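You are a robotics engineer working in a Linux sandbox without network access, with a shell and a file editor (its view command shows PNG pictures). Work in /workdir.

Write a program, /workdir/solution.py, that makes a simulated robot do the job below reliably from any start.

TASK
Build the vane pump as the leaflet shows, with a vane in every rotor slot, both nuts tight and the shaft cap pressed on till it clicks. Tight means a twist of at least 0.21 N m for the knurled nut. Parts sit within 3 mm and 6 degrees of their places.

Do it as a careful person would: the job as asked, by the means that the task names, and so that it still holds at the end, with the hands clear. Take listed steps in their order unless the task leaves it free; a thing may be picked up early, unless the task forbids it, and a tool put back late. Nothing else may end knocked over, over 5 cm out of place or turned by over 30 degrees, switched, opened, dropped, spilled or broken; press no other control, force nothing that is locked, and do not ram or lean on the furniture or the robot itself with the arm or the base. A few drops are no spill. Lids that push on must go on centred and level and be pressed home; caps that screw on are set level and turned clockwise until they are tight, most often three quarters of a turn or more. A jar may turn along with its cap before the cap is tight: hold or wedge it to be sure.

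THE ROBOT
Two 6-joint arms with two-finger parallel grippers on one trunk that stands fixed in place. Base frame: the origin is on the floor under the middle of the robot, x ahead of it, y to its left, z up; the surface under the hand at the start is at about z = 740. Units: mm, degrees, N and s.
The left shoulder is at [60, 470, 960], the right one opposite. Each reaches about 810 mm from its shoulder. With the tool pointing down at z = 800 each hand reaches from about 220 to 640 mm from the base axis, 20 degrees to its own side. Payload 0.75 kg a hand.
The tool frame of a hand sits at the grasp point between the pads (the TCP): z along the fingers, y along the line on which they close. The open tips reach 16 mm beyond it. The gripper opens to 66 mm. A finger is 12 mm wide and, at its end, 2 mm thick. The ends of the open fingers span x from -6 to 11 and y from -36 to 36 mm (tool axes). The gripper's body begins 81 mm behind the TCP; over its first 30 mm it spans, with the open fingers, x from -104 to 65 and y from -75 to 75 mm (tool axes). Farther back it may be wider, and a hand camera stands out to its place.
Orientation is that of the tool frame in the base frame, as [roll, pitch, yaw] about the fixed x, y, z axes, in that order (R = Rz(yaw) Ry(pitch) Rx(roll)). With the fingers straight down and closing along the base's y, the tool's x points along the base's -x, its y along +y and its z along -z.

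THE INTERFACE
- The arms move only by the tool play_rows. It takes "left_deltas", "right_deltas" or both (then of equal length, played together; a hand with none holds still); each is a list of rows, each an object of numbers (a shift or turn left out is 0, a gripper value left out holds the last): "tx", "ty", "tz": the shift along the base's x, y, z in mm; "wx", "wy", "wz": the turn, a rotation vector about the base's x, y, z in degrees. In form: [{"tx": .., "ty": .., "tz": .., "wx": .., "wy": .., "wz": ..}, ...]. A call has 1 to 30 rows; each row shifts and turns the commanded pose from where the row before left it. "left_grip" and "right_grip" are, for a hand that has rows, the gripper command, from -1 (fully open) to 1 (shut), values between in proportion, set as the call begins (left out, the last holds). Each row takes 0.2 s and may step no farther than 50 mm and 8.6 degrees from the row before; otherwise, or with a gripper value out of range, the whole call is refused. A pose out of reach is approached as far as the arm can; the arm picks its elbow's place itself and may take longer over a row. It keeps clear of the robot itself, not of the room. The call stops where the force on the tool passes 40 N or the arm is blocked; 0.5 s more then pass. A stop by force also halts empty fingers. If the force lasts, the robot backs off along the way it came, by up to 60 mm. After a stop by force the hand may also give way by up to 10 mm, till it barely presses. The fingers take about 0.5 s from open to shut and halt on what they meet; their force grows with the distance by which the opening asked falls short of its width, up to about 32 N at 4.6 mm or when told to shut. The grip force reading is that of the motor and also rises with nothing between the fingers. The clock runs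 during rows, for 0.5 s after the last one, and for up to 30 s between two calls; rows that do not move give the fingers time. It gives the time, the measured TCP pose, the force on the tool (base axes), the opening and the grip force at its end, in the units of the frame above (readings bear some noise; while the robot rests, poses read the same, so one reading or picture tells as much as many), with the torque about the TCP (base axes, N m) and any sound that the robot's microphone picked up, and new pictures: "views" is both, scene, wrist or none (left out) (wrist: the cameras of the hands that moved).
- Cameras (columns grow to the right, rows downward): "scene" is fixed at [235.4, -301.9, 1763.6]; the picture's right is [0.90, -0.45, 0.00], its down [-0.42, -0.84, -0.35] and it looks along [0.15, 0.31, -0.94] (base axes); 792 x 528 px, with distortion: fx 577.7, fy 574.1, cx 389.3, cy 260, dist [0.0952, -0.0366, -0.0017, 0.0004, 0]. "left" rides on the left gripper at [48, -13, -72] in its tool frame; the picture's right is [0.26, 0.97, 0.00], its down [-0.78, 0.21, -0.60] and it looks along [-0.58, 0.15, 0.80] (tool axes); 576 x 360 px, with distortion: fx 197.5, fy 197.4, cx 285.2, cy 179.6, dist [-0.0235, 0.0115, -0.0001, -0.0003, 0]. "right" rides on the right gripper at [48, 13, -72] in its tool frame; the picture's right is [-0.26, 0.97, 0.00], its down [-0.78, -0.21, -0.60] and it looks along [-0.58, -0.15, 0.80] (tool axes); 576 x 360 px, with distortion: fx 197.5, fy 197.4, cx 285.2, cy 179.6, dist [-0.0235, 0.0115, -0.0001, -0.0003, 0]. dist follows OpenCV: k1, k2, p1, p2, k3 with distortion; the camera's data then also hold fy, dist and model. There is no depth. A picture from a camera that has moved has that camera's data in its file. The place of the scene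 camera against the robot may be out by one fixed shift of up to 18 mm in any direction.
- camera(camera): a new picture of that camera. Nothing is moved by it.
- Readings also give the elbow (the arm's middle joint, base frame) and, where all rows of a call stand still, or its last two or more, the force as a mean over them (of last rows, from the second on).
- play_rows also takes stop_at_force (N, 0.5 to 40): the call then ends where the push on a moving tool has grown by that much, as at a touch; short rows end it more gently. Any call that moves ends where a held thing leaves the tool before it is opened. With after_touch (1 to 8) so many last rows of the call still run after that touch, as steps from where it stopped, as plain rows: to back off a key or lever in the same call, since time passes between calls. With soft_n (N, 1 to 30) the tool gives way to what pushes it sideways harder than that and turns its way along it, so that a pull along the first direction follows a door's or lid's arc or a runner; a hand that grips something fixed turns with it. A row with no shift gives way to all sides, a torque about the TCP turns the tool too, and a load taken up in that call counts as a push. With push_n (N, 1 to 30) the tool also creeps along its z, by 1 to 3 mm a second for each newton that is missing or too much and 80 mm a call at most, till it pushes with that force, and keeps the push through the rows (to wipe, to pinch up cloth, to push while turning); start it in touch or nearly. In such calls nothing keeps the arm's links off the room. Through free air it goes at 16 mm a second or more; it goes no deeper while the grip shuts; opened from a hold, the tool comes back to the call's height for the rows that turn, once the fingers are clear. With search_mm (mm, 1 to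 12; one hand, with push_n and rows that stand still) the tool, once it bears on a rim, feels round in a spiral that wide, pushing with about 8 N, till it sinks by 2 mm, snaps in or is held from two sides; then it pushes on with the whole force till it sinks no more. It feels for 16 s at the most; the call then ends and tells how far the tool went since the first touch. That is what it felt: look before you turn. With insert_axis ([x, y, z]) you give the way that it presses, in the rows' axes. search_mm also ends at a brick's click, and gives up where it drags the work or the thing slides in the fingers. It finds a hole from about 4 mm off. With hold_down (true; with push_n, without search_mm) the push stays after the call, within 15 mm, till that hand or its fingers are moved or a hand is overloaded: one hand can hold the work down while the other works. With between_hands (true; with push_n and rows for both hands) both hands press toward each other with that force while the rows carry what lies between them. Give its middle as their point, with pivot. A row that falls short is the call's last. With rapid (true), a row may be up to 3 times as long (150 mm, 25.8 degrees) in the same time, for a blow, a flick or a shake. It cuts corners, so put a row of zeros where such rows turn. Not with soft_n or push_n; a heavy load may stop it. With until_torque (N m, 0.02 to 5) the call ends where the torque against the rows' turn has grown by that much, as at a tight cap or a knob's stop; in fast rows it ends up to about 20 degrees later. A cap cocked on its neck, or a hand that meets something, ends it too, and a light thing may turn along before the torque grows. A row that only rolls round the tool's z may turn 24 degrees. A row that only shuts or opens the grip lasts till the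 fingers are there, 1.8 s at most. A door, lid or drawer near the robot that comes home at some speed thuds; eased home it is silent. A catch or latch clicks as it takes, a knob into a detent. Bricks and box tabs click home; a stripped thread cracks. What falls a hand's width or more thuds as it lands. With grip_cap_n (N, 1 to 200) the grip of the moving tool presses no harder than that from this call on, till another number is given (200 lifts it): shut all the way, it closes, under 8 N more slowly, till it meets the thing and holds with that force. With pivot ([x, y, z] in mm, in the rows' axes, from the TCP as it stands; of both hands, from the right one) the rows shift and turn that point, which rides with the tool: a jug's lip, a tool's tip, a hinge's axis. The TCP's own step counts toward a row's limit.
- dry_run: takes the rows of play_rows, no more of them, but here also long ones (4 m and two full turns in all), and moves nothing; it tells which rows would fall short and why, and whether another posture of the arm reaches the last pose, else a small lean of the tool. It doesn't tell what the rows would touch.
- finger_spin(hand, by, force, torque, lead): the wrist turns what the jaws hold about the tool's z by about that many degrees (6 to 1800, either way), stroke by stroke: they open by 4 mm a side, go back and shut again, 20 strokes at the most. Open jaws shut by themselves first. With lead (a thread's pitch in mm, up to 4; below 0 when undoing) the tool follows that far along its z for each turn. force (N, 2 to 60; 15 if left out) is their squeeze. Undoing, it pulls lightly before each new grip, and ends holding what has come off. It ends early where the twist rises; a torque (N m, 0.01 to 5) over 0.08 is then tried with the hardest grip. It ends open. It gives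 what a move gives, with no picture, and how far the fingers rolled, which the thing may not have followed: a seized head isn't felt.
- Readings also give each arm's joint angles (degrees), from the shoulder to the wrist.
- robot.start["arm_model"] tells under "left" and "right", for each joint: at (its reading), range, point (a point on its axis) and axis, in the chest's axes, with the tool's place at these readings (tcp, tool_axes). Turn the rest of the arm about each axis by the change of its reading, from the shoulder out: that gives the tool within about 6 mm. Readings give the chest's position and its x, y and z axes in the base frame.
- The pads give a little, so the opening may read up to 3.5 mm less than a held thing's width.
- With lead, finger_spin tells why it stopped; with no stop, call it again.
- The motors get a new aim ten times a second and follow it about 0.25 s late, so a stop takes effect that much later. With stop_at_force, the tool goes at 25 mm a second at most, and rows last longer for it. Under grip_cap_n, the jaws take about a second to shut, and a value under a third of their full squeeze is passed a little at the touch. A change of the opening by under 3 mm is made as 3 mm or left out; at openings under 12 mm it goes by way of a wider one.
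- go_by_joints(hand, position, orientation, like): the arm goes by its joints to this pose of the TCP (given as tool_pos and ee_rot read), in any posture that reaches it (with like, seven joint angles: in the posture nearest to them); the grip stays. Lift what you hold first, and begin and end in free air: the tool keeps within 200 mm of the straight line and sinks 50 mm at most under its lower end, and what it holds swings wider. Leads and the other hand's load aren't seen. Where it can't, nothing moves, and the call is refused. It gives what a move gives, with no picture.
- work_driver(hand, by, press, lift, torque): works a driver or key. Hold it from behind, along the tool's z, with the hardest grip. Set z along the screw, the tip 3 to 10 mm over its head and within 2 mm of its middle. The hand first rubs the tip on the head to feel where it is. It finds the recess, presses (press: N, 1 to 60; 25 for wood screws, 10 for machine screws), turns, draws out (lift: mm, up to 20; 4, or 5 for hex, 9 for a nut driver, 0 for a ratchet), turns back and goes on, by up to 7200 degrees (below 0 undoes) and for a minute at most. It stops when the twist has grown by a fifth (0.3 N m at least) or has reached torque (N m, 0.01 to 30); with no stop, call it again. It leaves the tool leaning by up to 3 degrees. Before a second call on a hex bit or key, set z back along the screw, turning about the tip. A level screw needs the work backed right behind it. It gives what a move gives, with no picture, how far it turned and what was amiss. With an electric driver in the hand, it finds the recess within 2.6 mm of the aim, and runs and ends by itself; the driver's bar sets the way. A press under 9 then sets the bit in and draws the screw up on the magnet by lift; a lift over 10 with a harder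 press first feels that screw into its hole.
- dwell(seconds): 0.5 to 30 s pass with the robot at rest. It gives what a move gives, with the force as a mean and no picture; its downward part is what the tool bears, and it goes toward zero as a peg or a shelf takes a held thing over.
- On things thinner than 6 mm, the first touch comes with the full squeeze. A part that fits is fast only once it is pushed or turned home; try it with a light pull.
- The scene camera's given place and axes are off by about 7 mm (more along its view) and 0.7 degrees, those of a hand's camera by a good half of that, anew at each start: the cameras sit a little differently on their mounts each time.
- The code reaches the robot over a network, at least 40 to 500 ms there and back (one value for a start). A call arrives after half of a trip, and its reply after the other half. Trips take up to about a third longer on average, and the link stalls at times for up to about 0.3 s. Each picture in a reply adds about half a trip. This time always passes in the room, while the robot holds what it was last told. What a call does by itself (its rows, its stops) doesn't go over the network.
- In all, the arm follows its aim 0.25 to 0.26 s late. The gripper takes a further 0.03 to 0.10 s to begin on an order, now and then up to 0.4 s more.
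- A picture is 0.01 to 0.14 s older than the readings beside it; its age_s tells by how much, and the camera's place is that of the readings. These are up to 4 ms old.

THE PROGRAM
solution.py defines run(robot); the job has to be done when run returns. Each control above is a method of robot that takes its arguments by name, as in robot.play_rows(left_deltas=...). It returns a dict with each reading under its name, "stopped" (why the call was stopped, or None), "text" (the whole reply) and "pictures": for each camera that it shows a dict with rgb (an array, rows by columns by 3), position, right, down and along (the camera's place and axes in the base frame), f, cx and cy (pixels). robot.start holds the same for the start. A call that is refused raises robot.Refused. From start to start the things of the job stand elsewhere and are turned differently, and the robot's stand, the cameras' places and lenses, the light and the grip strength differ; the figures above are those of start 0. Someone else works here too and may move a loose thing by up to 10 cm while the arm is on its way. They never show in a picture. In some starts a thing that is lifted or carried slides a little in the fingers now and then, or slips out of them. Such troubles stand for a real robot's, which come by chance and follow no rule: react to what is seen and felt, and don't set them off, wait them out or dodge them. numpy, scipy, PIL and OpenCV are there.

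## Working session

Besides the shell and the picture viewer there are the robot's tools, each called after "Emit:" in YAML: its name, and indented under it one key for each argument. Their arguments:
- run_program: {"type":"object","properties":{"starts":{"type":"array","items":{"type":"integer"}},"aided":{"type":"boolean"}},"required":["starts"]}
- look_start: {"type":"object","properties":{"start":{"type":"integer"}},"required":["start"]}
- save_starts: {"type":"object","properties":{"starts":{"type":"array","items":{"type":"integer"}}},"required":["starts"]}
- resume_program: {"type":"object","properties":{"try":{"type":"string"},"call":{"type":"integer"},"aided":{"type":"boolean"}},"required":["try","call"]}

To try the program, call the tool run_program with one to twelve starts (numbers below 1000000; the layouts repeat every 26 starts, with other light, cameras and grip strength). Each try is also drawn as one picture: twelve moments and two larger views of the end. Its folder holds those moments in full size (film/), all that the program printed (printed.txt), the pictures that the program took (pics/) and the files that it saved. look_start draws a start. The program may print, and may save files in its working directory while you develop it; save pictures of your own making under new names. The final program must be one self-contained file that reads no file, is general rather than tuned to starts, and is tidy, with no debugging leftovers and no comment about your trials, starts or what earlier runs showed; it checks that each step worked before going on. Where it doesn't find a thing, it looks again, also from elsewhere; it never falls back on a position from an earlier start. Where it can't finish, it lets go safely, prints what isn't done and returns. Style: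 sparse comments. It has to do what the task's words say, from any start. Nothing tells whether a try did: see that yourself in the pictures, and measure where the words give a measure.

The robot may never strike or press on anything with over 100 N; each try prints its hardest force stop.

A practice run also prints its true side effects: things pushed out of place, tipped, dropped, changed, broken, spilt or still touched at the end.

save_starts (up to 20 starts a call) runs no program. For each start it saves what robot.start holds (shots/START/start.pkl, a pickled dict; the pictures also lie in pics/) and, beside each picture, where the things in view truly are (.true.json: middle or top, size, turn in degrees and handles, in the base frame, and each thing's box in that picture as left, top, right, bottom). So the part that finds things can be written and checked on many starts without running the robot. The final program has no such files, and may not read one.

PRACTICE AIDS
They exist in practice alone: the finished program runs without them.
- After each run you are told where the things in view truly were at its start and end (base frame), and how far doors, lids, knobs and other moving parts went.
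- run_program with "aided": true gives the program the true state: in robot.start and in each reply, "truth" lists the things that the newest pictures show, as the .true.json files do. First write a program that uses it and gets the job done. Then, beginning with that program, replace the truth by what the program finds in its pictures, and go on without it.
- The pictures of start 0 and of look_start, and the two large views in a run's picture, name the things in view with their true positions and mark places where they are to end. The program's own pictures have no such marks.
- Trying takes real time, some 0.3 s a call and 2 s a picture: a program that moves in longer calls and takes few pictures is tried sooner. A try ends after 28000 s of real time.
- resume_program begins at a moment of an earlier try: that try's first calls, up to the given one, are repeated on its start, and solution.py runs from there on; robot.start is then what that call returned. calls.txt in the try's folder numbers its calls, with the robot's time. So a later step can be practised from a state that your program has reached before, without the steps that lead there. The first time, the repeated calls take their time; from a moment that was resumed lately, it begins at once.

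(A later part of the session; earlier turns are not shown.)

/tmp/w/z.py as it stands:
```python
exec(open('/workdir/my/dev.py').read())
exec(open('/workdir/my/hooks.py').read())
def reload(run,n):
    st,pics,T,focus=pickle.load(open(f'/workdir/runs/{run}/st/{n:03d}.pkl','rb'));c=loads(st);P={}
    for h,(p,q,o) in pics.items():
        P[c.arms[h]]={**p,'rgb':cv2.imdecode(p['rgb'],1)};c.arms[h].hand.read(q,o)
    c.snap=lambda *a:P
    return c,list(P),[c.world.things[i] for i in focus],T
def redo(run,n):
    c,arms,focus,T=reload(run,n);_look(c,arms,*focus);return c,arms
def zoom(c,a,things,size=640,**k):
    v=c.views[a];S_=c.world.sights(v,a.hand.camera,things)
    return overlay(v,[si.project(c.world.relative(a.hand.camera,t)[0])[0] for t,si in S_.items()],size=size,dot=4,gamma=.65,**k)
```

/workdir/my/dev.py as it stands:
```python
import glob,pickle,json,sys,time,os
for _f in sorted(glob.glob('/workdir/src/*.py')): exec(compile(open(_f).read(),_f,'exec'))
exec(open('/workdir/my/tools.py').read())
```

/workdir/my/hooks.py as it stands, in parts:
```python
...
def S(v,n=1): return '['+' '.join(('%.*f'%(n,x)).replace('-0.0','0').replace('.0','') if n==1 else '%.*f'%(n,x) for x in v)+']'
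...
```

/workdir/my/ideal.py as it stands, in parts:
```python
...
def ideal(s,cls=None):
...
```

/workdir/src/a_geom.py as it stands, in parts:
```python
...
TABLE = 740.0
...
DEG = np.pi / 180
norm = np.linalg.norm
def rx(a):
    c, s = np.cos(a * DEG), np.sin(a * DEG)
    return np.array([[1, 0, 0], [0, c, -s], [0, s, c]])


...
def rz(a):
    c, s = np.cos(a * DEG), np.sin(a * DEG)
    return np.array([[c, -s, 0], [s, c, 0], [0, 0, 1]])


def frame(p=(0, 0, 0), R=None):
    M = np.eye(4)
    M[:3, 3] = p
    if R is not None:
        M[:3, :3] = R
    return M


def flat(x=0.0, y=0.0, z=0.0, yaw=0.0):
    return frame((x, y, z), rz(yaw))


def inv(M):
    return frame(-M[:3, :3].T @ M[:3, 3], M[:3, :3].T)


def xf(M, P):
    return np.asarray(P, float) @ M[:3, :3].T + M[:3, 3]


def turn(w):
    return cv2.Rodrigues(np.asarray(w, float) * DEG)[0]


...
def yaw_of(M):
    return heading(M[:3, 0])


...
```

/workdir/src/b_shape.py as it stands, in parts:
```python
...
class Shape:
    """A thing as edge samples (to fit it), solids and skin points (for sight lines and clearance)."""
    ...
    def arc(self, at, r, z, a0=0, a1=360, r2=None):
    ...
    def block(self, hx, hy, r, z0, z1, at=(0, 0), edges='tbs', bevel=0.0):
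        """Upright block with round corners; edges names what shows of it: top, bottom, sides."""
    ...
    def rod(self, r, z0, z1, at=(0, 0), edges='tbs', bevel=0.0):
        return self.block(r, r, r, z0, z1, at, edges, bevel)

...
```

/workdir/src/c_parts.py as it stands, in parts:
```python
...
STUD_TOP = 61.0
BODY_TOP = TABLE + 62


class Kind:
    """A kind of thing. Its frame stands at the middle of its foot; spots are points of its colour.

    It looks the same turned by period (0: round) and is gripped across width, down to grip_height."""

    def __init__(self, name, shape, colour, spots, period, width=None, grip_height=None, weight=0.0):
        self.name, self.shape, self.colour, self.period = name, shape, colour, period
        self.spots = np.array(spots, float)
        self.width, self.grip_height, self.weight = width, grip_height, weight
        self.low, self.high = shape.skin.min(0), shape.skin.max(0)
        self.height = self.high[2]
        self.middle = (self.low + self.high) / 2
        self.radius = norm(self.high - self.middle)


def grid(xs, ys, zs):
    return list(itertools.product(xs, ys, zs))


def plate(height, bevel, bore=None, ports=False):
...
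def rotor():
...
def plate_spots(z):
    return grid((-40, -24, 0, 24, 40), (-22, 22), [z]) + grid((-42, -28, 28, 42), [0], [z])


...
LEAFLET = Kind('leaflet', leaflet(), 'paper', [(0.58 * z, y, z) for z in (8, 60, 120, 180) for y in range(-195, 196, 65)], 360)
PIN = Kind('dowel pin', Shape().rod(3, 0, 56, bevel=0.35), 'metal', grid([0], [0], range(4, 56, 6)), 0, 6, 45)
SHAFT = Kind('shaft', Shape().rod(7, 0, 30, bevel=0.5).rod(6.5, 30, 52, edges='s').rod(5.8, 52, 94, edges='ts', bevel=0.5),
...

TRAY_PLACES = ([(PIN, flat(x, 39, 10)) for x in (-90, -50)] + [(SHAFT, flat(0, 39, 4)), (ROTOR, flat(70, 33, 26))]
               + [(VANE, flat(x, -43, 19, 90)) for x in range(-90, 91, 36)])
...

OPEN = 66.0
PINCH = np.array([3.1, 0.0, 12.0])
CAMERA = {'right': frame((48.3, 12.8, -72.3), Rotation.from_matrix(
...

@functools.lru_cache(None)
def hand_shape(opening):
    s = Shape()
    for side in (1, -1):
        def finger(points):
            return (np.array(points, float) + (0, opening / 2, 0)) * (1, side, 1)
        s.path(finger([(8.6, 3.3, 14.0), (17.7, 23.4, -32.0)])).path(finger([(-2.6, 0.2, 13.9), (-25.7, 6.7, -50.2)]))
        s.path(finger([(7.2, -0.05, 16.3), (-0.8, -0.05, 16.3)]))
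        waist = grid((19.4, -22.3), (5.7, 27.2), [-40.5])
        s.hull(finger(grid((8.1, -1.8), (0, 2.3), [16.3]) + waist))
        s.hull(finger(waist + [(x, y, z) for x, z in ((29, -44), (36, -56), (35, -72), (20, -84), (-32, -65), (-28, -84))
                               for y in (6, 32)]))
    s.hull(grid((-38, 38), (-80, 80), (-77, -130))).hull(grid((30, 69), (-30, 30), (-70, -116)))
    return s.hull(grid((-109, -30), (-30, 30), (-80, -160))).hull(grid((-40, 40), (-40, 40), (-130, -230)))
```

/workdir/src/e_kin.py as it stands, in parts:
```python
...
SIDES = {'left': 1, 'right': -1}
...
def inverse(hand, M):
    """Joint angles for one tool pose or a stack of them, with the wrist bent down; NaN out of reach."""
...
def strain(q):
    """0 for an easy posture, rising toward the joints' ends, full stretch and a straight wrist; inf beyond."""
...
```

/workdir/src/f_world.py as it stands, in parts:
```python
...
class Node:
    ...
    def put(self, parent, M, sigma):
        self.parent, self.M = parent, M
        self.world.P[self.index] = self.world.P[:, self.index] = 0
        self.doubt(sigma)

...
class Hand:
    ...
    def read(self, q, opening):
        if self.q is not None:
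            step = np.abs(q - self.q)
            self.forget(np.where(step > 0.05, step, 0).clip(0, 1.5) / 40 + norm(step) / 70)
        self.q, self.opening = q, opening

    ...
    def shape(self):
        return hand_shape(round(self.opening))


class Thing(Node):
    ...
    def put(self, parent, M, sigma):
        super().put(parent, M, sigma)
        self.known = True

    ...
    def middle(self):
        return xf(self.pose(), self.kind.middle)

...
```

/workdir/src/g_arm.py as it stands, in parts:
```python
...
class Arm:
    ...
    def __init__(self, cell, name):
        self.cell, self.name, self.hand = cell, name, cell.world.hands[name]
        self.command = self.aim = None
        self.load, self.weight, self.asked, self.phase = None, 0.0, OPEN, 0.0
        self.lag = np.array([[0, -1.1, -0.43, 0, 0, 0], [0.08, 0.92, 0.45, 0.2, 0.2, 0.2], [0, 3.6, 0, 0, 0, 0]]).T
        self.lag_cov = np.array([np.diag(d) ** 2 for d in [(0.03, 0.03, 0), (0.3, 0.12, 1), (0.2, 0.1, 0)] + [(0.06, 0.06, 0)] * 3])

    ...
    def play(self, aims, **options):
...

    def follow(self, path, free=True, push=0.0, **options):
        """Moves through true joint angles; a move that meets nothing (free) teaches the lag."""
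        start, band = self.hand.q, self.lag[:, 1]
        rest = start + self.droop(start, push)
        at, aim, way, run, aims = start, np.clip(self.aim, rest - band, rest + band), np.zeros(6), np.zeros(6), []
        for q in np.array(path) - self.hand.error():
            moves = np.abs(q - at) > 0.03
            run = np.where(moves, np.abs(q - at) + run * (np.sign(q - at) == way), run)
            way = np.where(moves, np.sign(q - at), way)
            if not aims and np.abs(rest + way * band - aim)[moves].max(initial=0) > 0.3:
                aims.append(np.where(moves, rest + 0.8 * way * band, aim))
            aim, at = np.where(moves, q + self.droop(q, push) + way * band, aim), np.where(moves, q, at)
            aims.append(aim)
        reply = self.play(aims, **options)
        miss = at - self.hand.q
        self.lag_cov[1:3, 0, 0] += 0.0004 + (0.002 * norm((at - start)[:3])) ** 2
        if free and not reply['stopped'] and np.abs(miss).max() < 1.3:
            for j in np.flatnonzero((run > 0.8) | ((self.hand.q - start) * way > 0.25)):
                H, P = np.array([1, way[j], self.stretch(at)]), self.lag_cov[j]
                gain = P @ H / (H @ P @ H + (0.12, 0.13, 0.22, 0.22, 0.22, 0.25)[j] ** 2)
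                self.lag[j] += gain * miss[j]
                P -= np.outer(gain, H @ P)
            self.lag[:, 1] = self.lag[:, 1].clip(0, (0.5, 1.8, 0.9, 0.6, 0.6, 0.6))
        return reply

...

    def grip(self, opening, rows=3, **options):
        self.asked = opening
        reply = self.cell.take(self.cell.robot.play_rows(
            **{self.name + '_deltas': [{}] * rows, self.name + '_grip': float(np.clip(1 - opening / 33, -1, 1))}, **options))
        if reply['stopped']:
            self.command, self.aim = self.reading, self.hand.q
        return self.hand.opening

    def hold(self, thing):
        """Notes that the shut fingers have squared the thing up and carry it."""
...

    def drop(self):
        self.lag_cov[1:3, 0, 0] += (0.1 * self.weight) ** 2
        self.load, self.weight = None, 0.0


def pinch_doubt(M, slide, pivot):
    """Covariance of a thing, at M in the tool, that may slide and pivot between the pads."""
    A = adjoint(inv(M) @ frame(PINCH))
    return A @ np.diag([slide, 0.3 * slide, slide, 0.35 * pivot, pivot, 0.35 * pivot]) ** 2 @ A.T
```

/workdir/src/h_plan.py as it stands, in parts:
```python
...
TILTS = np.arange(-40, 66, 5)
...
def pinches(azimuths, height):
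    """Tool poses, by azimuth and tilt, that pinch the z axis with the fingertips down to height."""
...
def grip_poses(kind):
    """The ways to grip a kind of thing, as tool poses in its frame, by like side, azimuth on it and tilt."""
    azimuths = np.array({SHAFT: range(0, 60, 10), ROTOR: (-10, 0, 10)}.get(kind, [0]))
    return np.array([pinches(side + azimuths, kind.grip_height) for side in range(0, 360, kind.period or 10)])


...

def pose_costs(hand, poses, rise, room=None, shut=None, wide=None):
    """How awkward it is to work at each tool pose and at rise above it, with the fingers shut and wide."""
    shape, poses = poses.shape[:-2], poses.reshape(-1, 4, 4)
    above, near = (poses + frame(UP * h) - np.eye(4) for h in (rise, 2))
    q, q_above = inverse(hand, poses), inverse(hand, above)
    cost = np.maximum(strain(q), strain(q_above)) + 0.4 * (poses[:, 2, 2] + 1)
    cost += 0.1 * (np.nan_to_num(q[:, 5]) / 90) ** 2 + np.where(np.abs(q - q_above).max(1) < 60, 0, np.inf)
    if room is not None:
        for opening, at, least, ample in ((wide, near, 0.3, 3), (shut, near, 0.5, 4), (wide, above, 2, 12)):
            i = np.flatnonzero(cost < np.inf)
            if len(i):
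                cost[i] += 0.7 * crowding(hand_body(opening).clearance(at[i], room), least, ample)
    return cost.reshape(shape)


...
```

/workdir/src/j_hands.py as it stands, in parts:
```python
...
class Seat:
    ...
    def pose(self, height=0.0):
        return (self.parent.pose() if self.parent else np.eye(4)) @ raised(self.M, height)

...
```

```bash
cat > /tmp/w/pk2.py <<'E'
exec(open('/tmp/w/z.py').read());exec(open('/workdir/my/ideal.py').read())
for s,n in ((4,'steel'),(12,'steel'),(13,'ring'),(21,'ring')):
    c=ideal(s);t=getattr(c,n);g=grip_poses(t.kind)
    c.bronze.known=False
    if n=='steel': c.ring.known=False
    room=c.room(t);print(s,n,S(t.middle(),0),'%.0f'%yaw_of(t.pose()),'cover',S(c.cover.middle(),0),'base',S(c.base.M[:2,3],0))
    st=np.min([strain(inverse(h,t.pose()@g)).min(0)[0] for h in SIDES],0);print('  strain',dict((int(a),round(float(b),1)) for a,b in zip(TILTS,st) if b<9))
    for roll in (0,6,10):
      o=''
      for yaw in (0,8):
        for x in (0,20):
            G=np.array([flat(a*x,0,t.kind.height/2,b*yaw)@frame(R=rx(r*roll))@flat(z=-t.kind.height/2)@g for a in (1,-1) for b in (1,-1) for r in (1,-1)])
            C=np.min([pose_costs(h,t.pose()@G,45,room,58,66) for h in SIDES],0);o+='  yaw%d x%d: %.1f t%d'%(yaw,x,C.min(),TILTS[np.unravel_index(C.argmin(),C.shape)[-1]])
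      print('  roll',roll,o)
E
cd /tmp/w; python pk2.py
```

```text
4 steel [619 187 762] -97 cover [658 388 757] base [528 -58]
  strain {}
  roll 0   yaw0 x0: inf t-40  yaw0 x20: inf t-40  yaw8 x0: 0.8 t-40  yaw8 x20: 0.7 t-35
  roll 6   yaw0 x0: 0.6 t-30  yaw0 x20: 2.0 t30  yaw8 x0: 0.2 t-35  yaw8 x20: 0.6 t40
  roll 10   yaw0 x0: 0.2 t-30  yaw0 x20: inf t-40  yaw8 x0: 0.1 t20  yaw8 x20: 1.9 t30
12 steel [588 106 762] -96 cover [569 262 767] base [478 -103]
  strain {}
  roll 0   yaw0 x0: inf t-40  yaw0 x20: 1.5 t40  yaw8 x0: 0.5 t45  yaw8 x20: 0.4 t40
  roll 6   yaw0 x0: 0.6 t35  yaw0 x20: 2.2 t-35  yaw8 x0: 0.2 t35  yaw8 x20: 0.6 t40
  roll 10   yaw0 x0: 0.2 t-30  yaw0 x20: inf t-40  yaw8 x0: 0.1 t25  yaw8 x20: 2.1 t35
13 ring [568 87 760] 51 cover [406 455 761] base [481 49]
  strain {}
  roll 0   yaw0 x0: inf t-40  yaw0 x20: inf t-40  yaw8 x0: inf t-40  yaw8 x20: inf t-40
  roll 6   yaw0 x0: inf t-40  yaw0 x20: inf t-40  yaw8 x0: inf t-40  yaw8 x20: inf t-40
  roll 10   yaw0 x0: inf t-40  yaw0 x20: inf t-40  yaw8 x0: inf t-40  yaw8 x20: inf t-40
21 ring [480 57 772] -165 cover [586 329 755] base [530 0]
  strain {-40: 0.0, -35: 0.0, -30: 0.0, -25: 0.0, -20: 0.0, -15: 0.0, -10: 0.0, -5: 0.0, 0: 0.0, 5: 0.0, 10: 0.0, 15: 0.0, 20: 0.0, 25: 0.0, 30: 0.0, 35: 0.0, 40: 0.0, 45: 0.0, 50: 0.0, 55: 0.0, 60: 0.0, 65: 0.2}
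  roll 0   yaw0 x0: inf t-40  yaw0 x20: 0.0 t-10  yaw8 x0: 0.4 t10  yaw8 x20: 0.0 t-15
  roll 6   yaw0 x0: inf t-40  yaw0 x20: 0.0 t-15  yaw8 x0: 0.1 t5  yaw8 x20: 0.0 t-15
  roll 10   yaw0 x0: 1.2 t50  yaw0 x20: 0.0 t-15  yaw8 x0: 0.1 t0  yaw8 x20: 0.0 t-15
```

```bash
cd /workdir; python - <<'E'
s=open('src/c_parts.py').read()
a=s.index("class Kind:");b=s.index("def grid(")
s=s[:a]+'''class Hold:
    """A way to take a thing: across width, at x on its long axis, with the fingertips down to height."""

    def __init__(self, width, height, azimuths=(0,), curved=False, x=0.0, tilts=(-40, 65), price=0.0):
        self.width, self.height, self.azimuths, self.curved = width, height, np.array(azimuths), curved
        self.x, self.tilts, self.price = x, tilts, price
        self.wide, self.loose = min(width + (12 if x else 18), OPEN), min(max(width + 7, 13), OPEN)


class Kind:
    """A kind of thing. Its frame stands at the middle of its foot; spots are points of its colour.

    It looks the same turned by period (0: round). It is fitted by its first hold; the others only move it."""

    def __init__(self, name, shape, colour, spots, period, weight=0.0, *holds):
        self.name, self.shape, self.colour, self.period = name, shape, colour, period
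        self.spots, self.weight, self.holds = np.array(spots, float), weight, holds
        self.low, self.high = shape.skin.min(0), shape.skin.max(0)
        self.height = self.high[2]
        self.middle = (self.low + self.high) / 2
        self.radius = norm(self.high - self.middle)


'''+s[b:]
a=s.index("PIN = Kind(");b=s.index("TRAY_PLACES =")
s=s[:a]+'''PIN = Kind('dowel pin', Shape().rod(3, 0, 56, bevel=0.35), 'metal', grid([0], [0], range(4, 56, 6)), 0, 0.1,
           Hold(6, 45, curved=True))
SHAFT = Kind('shaft', Shape().rod(7, 0, 30, bevel=0.5).rod(6.5, 30, 52, edges='s').rod(5.8, 52, 94, edges='ts', bevel=0.5),
             'metal', grid([0], [0], range(5, 94, 7)), 60, 0.5, Hold(11.6, 70, range(0, 60, 10), True))
ROTOR = Kind('rotor', rotor(), 'metal', [rz(30 + 60 * k) @ (15, 0, 22) for k in range(6)], 60, 1.5,
             Hold(43, 10, (-10, 0, 10), True))
VANE = Kind('vane', Shape().block(5.8, 2.1, 0, 0, 22, bevel=0.25), 'brown', grid((-3, 3), [0], (4, 11, 18)), 180, 0.0,
            Hold(4.2, 13.5))
BRONZE = Kind('bronze plate', plate(8, 0.3, (7.5, 7.5), True), 'bronze', plate_spots(8), 180, 2.0, Hold(58, 1))
RING = Kind('cam ring', plate(22, 0.3, (25.7, 22.6)), 'iron', grid((-42, -30, 30, 42), (-21, 0, 21), [22]), 180, 3.0,
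            Hold(58, 8), Hold(23.5, 10, (90, -90), x=36.3, tilts=(-20, 25), price=1.5))
STEEL = Kind('steel plate', plate(8, 0.3, (6.5, 6.5), True), 'grey', plate_spots(8), 180, 2.0, Hold(58, 1))
COVER = Kind('cover', plate(13, 0.6).rod(14.3, 13, 18.5, bevel=0.3).arc((0, 0), 5.9, 18.5), 'pale', plate_spots(13), 180, 1.5,
             Hold(58, 2.5), Hold(28.6, 13, range(0, 180, 20), True, tilts=(-30, 40), price=1.0))
NUT = Kind('nut', Shape().rod(14, 10, 22, bevel=0.6).rod(8.7, 0, 10, edges='bs').arc((0, 0), 4.1, 22), 'brass',
           grid((-8, 8), (-8, 8), [17]) + [(0, 0, 12)], 0, 0.3, Hold(28, 11.5, curved=True))
CAP = Kind('cap', Shape().rod(9, 0, 16, bevel=0.6), 'red', grid((-4, 4), (-4, 4), [10]), 0, 0.0, Hold(18, 5, curved=True))
PLATES = (BRONZE, RING, STEEL, COVER)

'''+s[b:]
s=s.replace("BODY_TOP = TABLE + 62\n","BODY_TOP = TABLE + 62\nOPEN = 66.0\n").replace("OPEN = 66.0\nPINCH","PINCH")
open('src/c_parts.py','w').write(s)

s=open('src/h_plan.py').read()
a=s.index("@functools.lru_cache(None)\ndef grip_poses");b=s.index("def pose_costs(")
s=s[:a]+'''@functools.lru_cache(None)
def grip_poses(kind, hold):
    """A hold as tool poses in the thing's frame, by like side, azimuth on that side and tilt."""
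    return np.array([flat(yaw=side) @ flat(hold.x) @ pinches(hold.azimuths, hold.height)
                     for side in range(0, 360, kind.period or 10)])


def skews(kind, hold):
    """Small turns by which the open fingers may stand askew to a plate, which they then square up: price, turn."""
    angles = grid((0, 5, -5), (0, 8, -8), [0]) if kind in PLATES and hold is kind.holds[0] else [(0, 0, 0)]
    return [(abs(roll) / 10 + abs(yaw) / 20, frame(kind.middle, rz(yaw) @ rx(roll)) @ frame(-kind.middle))
            for roll, yaw, _ in angles]


'''+s[b:]
open('src/h_plan.py','w').write(s)

s=open('src/g_arm.py').read()
a=s.index("    def grip(self");b=s.index("    def drop(self")
s=s[:a]+'''    def fingers(self, opening):
        """The option that sends the fingers to an opening as a move begins."""
        self.asked = opening
        return {self.name + '_grip': float(np.clip(1 - opening / 33, -1, 1))}

    def grip(self, opening, rows=3):
        self.play([self.aim] * rows, **self.fingers(opening))
        return self.hand.opening

    def spans(self, width):
        return -3.8 < self.hand.opening - width < 2.5

    def take_up(self, thing, hold):
        """Notes that the shut fingers have squared the thing up and carry it."""
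        M = inv(self.pose()) @ thing.pose()
        y = M[1, :3]
        if hold.curved:
            face = np.r_[y[:2] / norm(y[:2]), 0]
        else:
            face = np.eye(3)[np.argmax(np.abs(y))] * np.sign(y[np.argmax(np.abs(y))])
        M = frame(PINCH, turn(np.cross(M[:3, :3] @ face, (0, 1, 0)) / DEG)) @ frame(-PINCH) @ M
        M[1, 3] -= xf(M, (hold.x * np.sign(xf(inv(M), PINCH)[0]), 0, hold.height + 4))[1]
        thing.put(self.hand, M, pinch_doubt(M, 1.0, 2.5))
        self.load, self.hold, self.weight = thing, hold, thing.kind.weight
        self.lag_cov[1:3, 0, 0] += (0.1 * self.weight) ** 2

'''+s[b:]
s=s.replace("self.load, self.weight, self.asked, self.phase = None, 0.0, OPEN, 0.0","self.load, self.hold, self.weight, self.asked, self.phase = None, None, 0.0, OPEN, 0.0")
s=s.replace("def follow(self, path, free=True, push=0.0, **options):","def follow(self, path, free=True, push=0.0, wait=0, **options):")
s=s.replace('''        reply = self.play(aims, **options)
        miss''','''        reply = self.play([np.clip(self.aim, rest - band, rest + band)] * wait + aims, **options)
        miss''')
s=s.replace('''"""Moves through true joint angles; a move that meets nothing (free) teaches the lag."""''','''"""Moves through true joint angles after wait rows; a move that meets nothing (free) teaches the lag."""''')
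open('src/g_arm.py','w').write(s)
E
grep -n "heard" -r runs/019_start12/calls.txt runs/019_start12/printed.txt | head -3; grep -h "look" runs/01[789]*/log.txt | grep -v held | grep -oE "(pin|shaft|rotor|vane|bronze|ring|steel|cover|nut|cap):[0-9.]+/[0-9]+" | python -c "
import sys,collections,numpy as np
D=collections.defaultdict(list)
for l in sys.stdin:
    k,v=l.strip().split(':');D[k].append(tuple(map(float,v.split('/'))))
for k,v in D.items():
    v=np.array(v);print(k,len(v),np.sort(v[:,0])[:5],np.median(v[:,0]),'size',np.sort(v[:,1])[:3],np.median(v[:,1]))"
```

```text
pin 16 [0.49 0.49 0.49 0.5  0.5 ] 0.615 size [22. 22. 27.] 36.5
bronze 24 [0.66 0.68 0.7  0.7  0.71] 0.75 size [192. 197. 212.] 275.0
shaft 20 [0.46 0.5  0.51 0.51 0.51] 0.59 size [33. 43. 45.] 67.0
rotor 11 [0.   0.   0.62 0.63 0.67] 0.68 size [  0.   0. 159.] 212.0
ring 8 [0.61 0.61 0.67 0.68 0.68] 0.68 size [210. 224. 274.] 289.0
steel 4 [0.6  0.69 0.7  0.77] 0.695 size [215. 240. 288.] 264.0
cover 4 [0.7  0.72 0.76 0.79] 0.74 size [225. 265. 305.] 285.0
nut 6 [0.7  0.75 0.77 0.77 0.8 ] 0.77 size [57. 63. 80.] 80.5
cap 3 [0.68 0.82 0.87] 0.82 size [32. 45. 48.] 45.0
```

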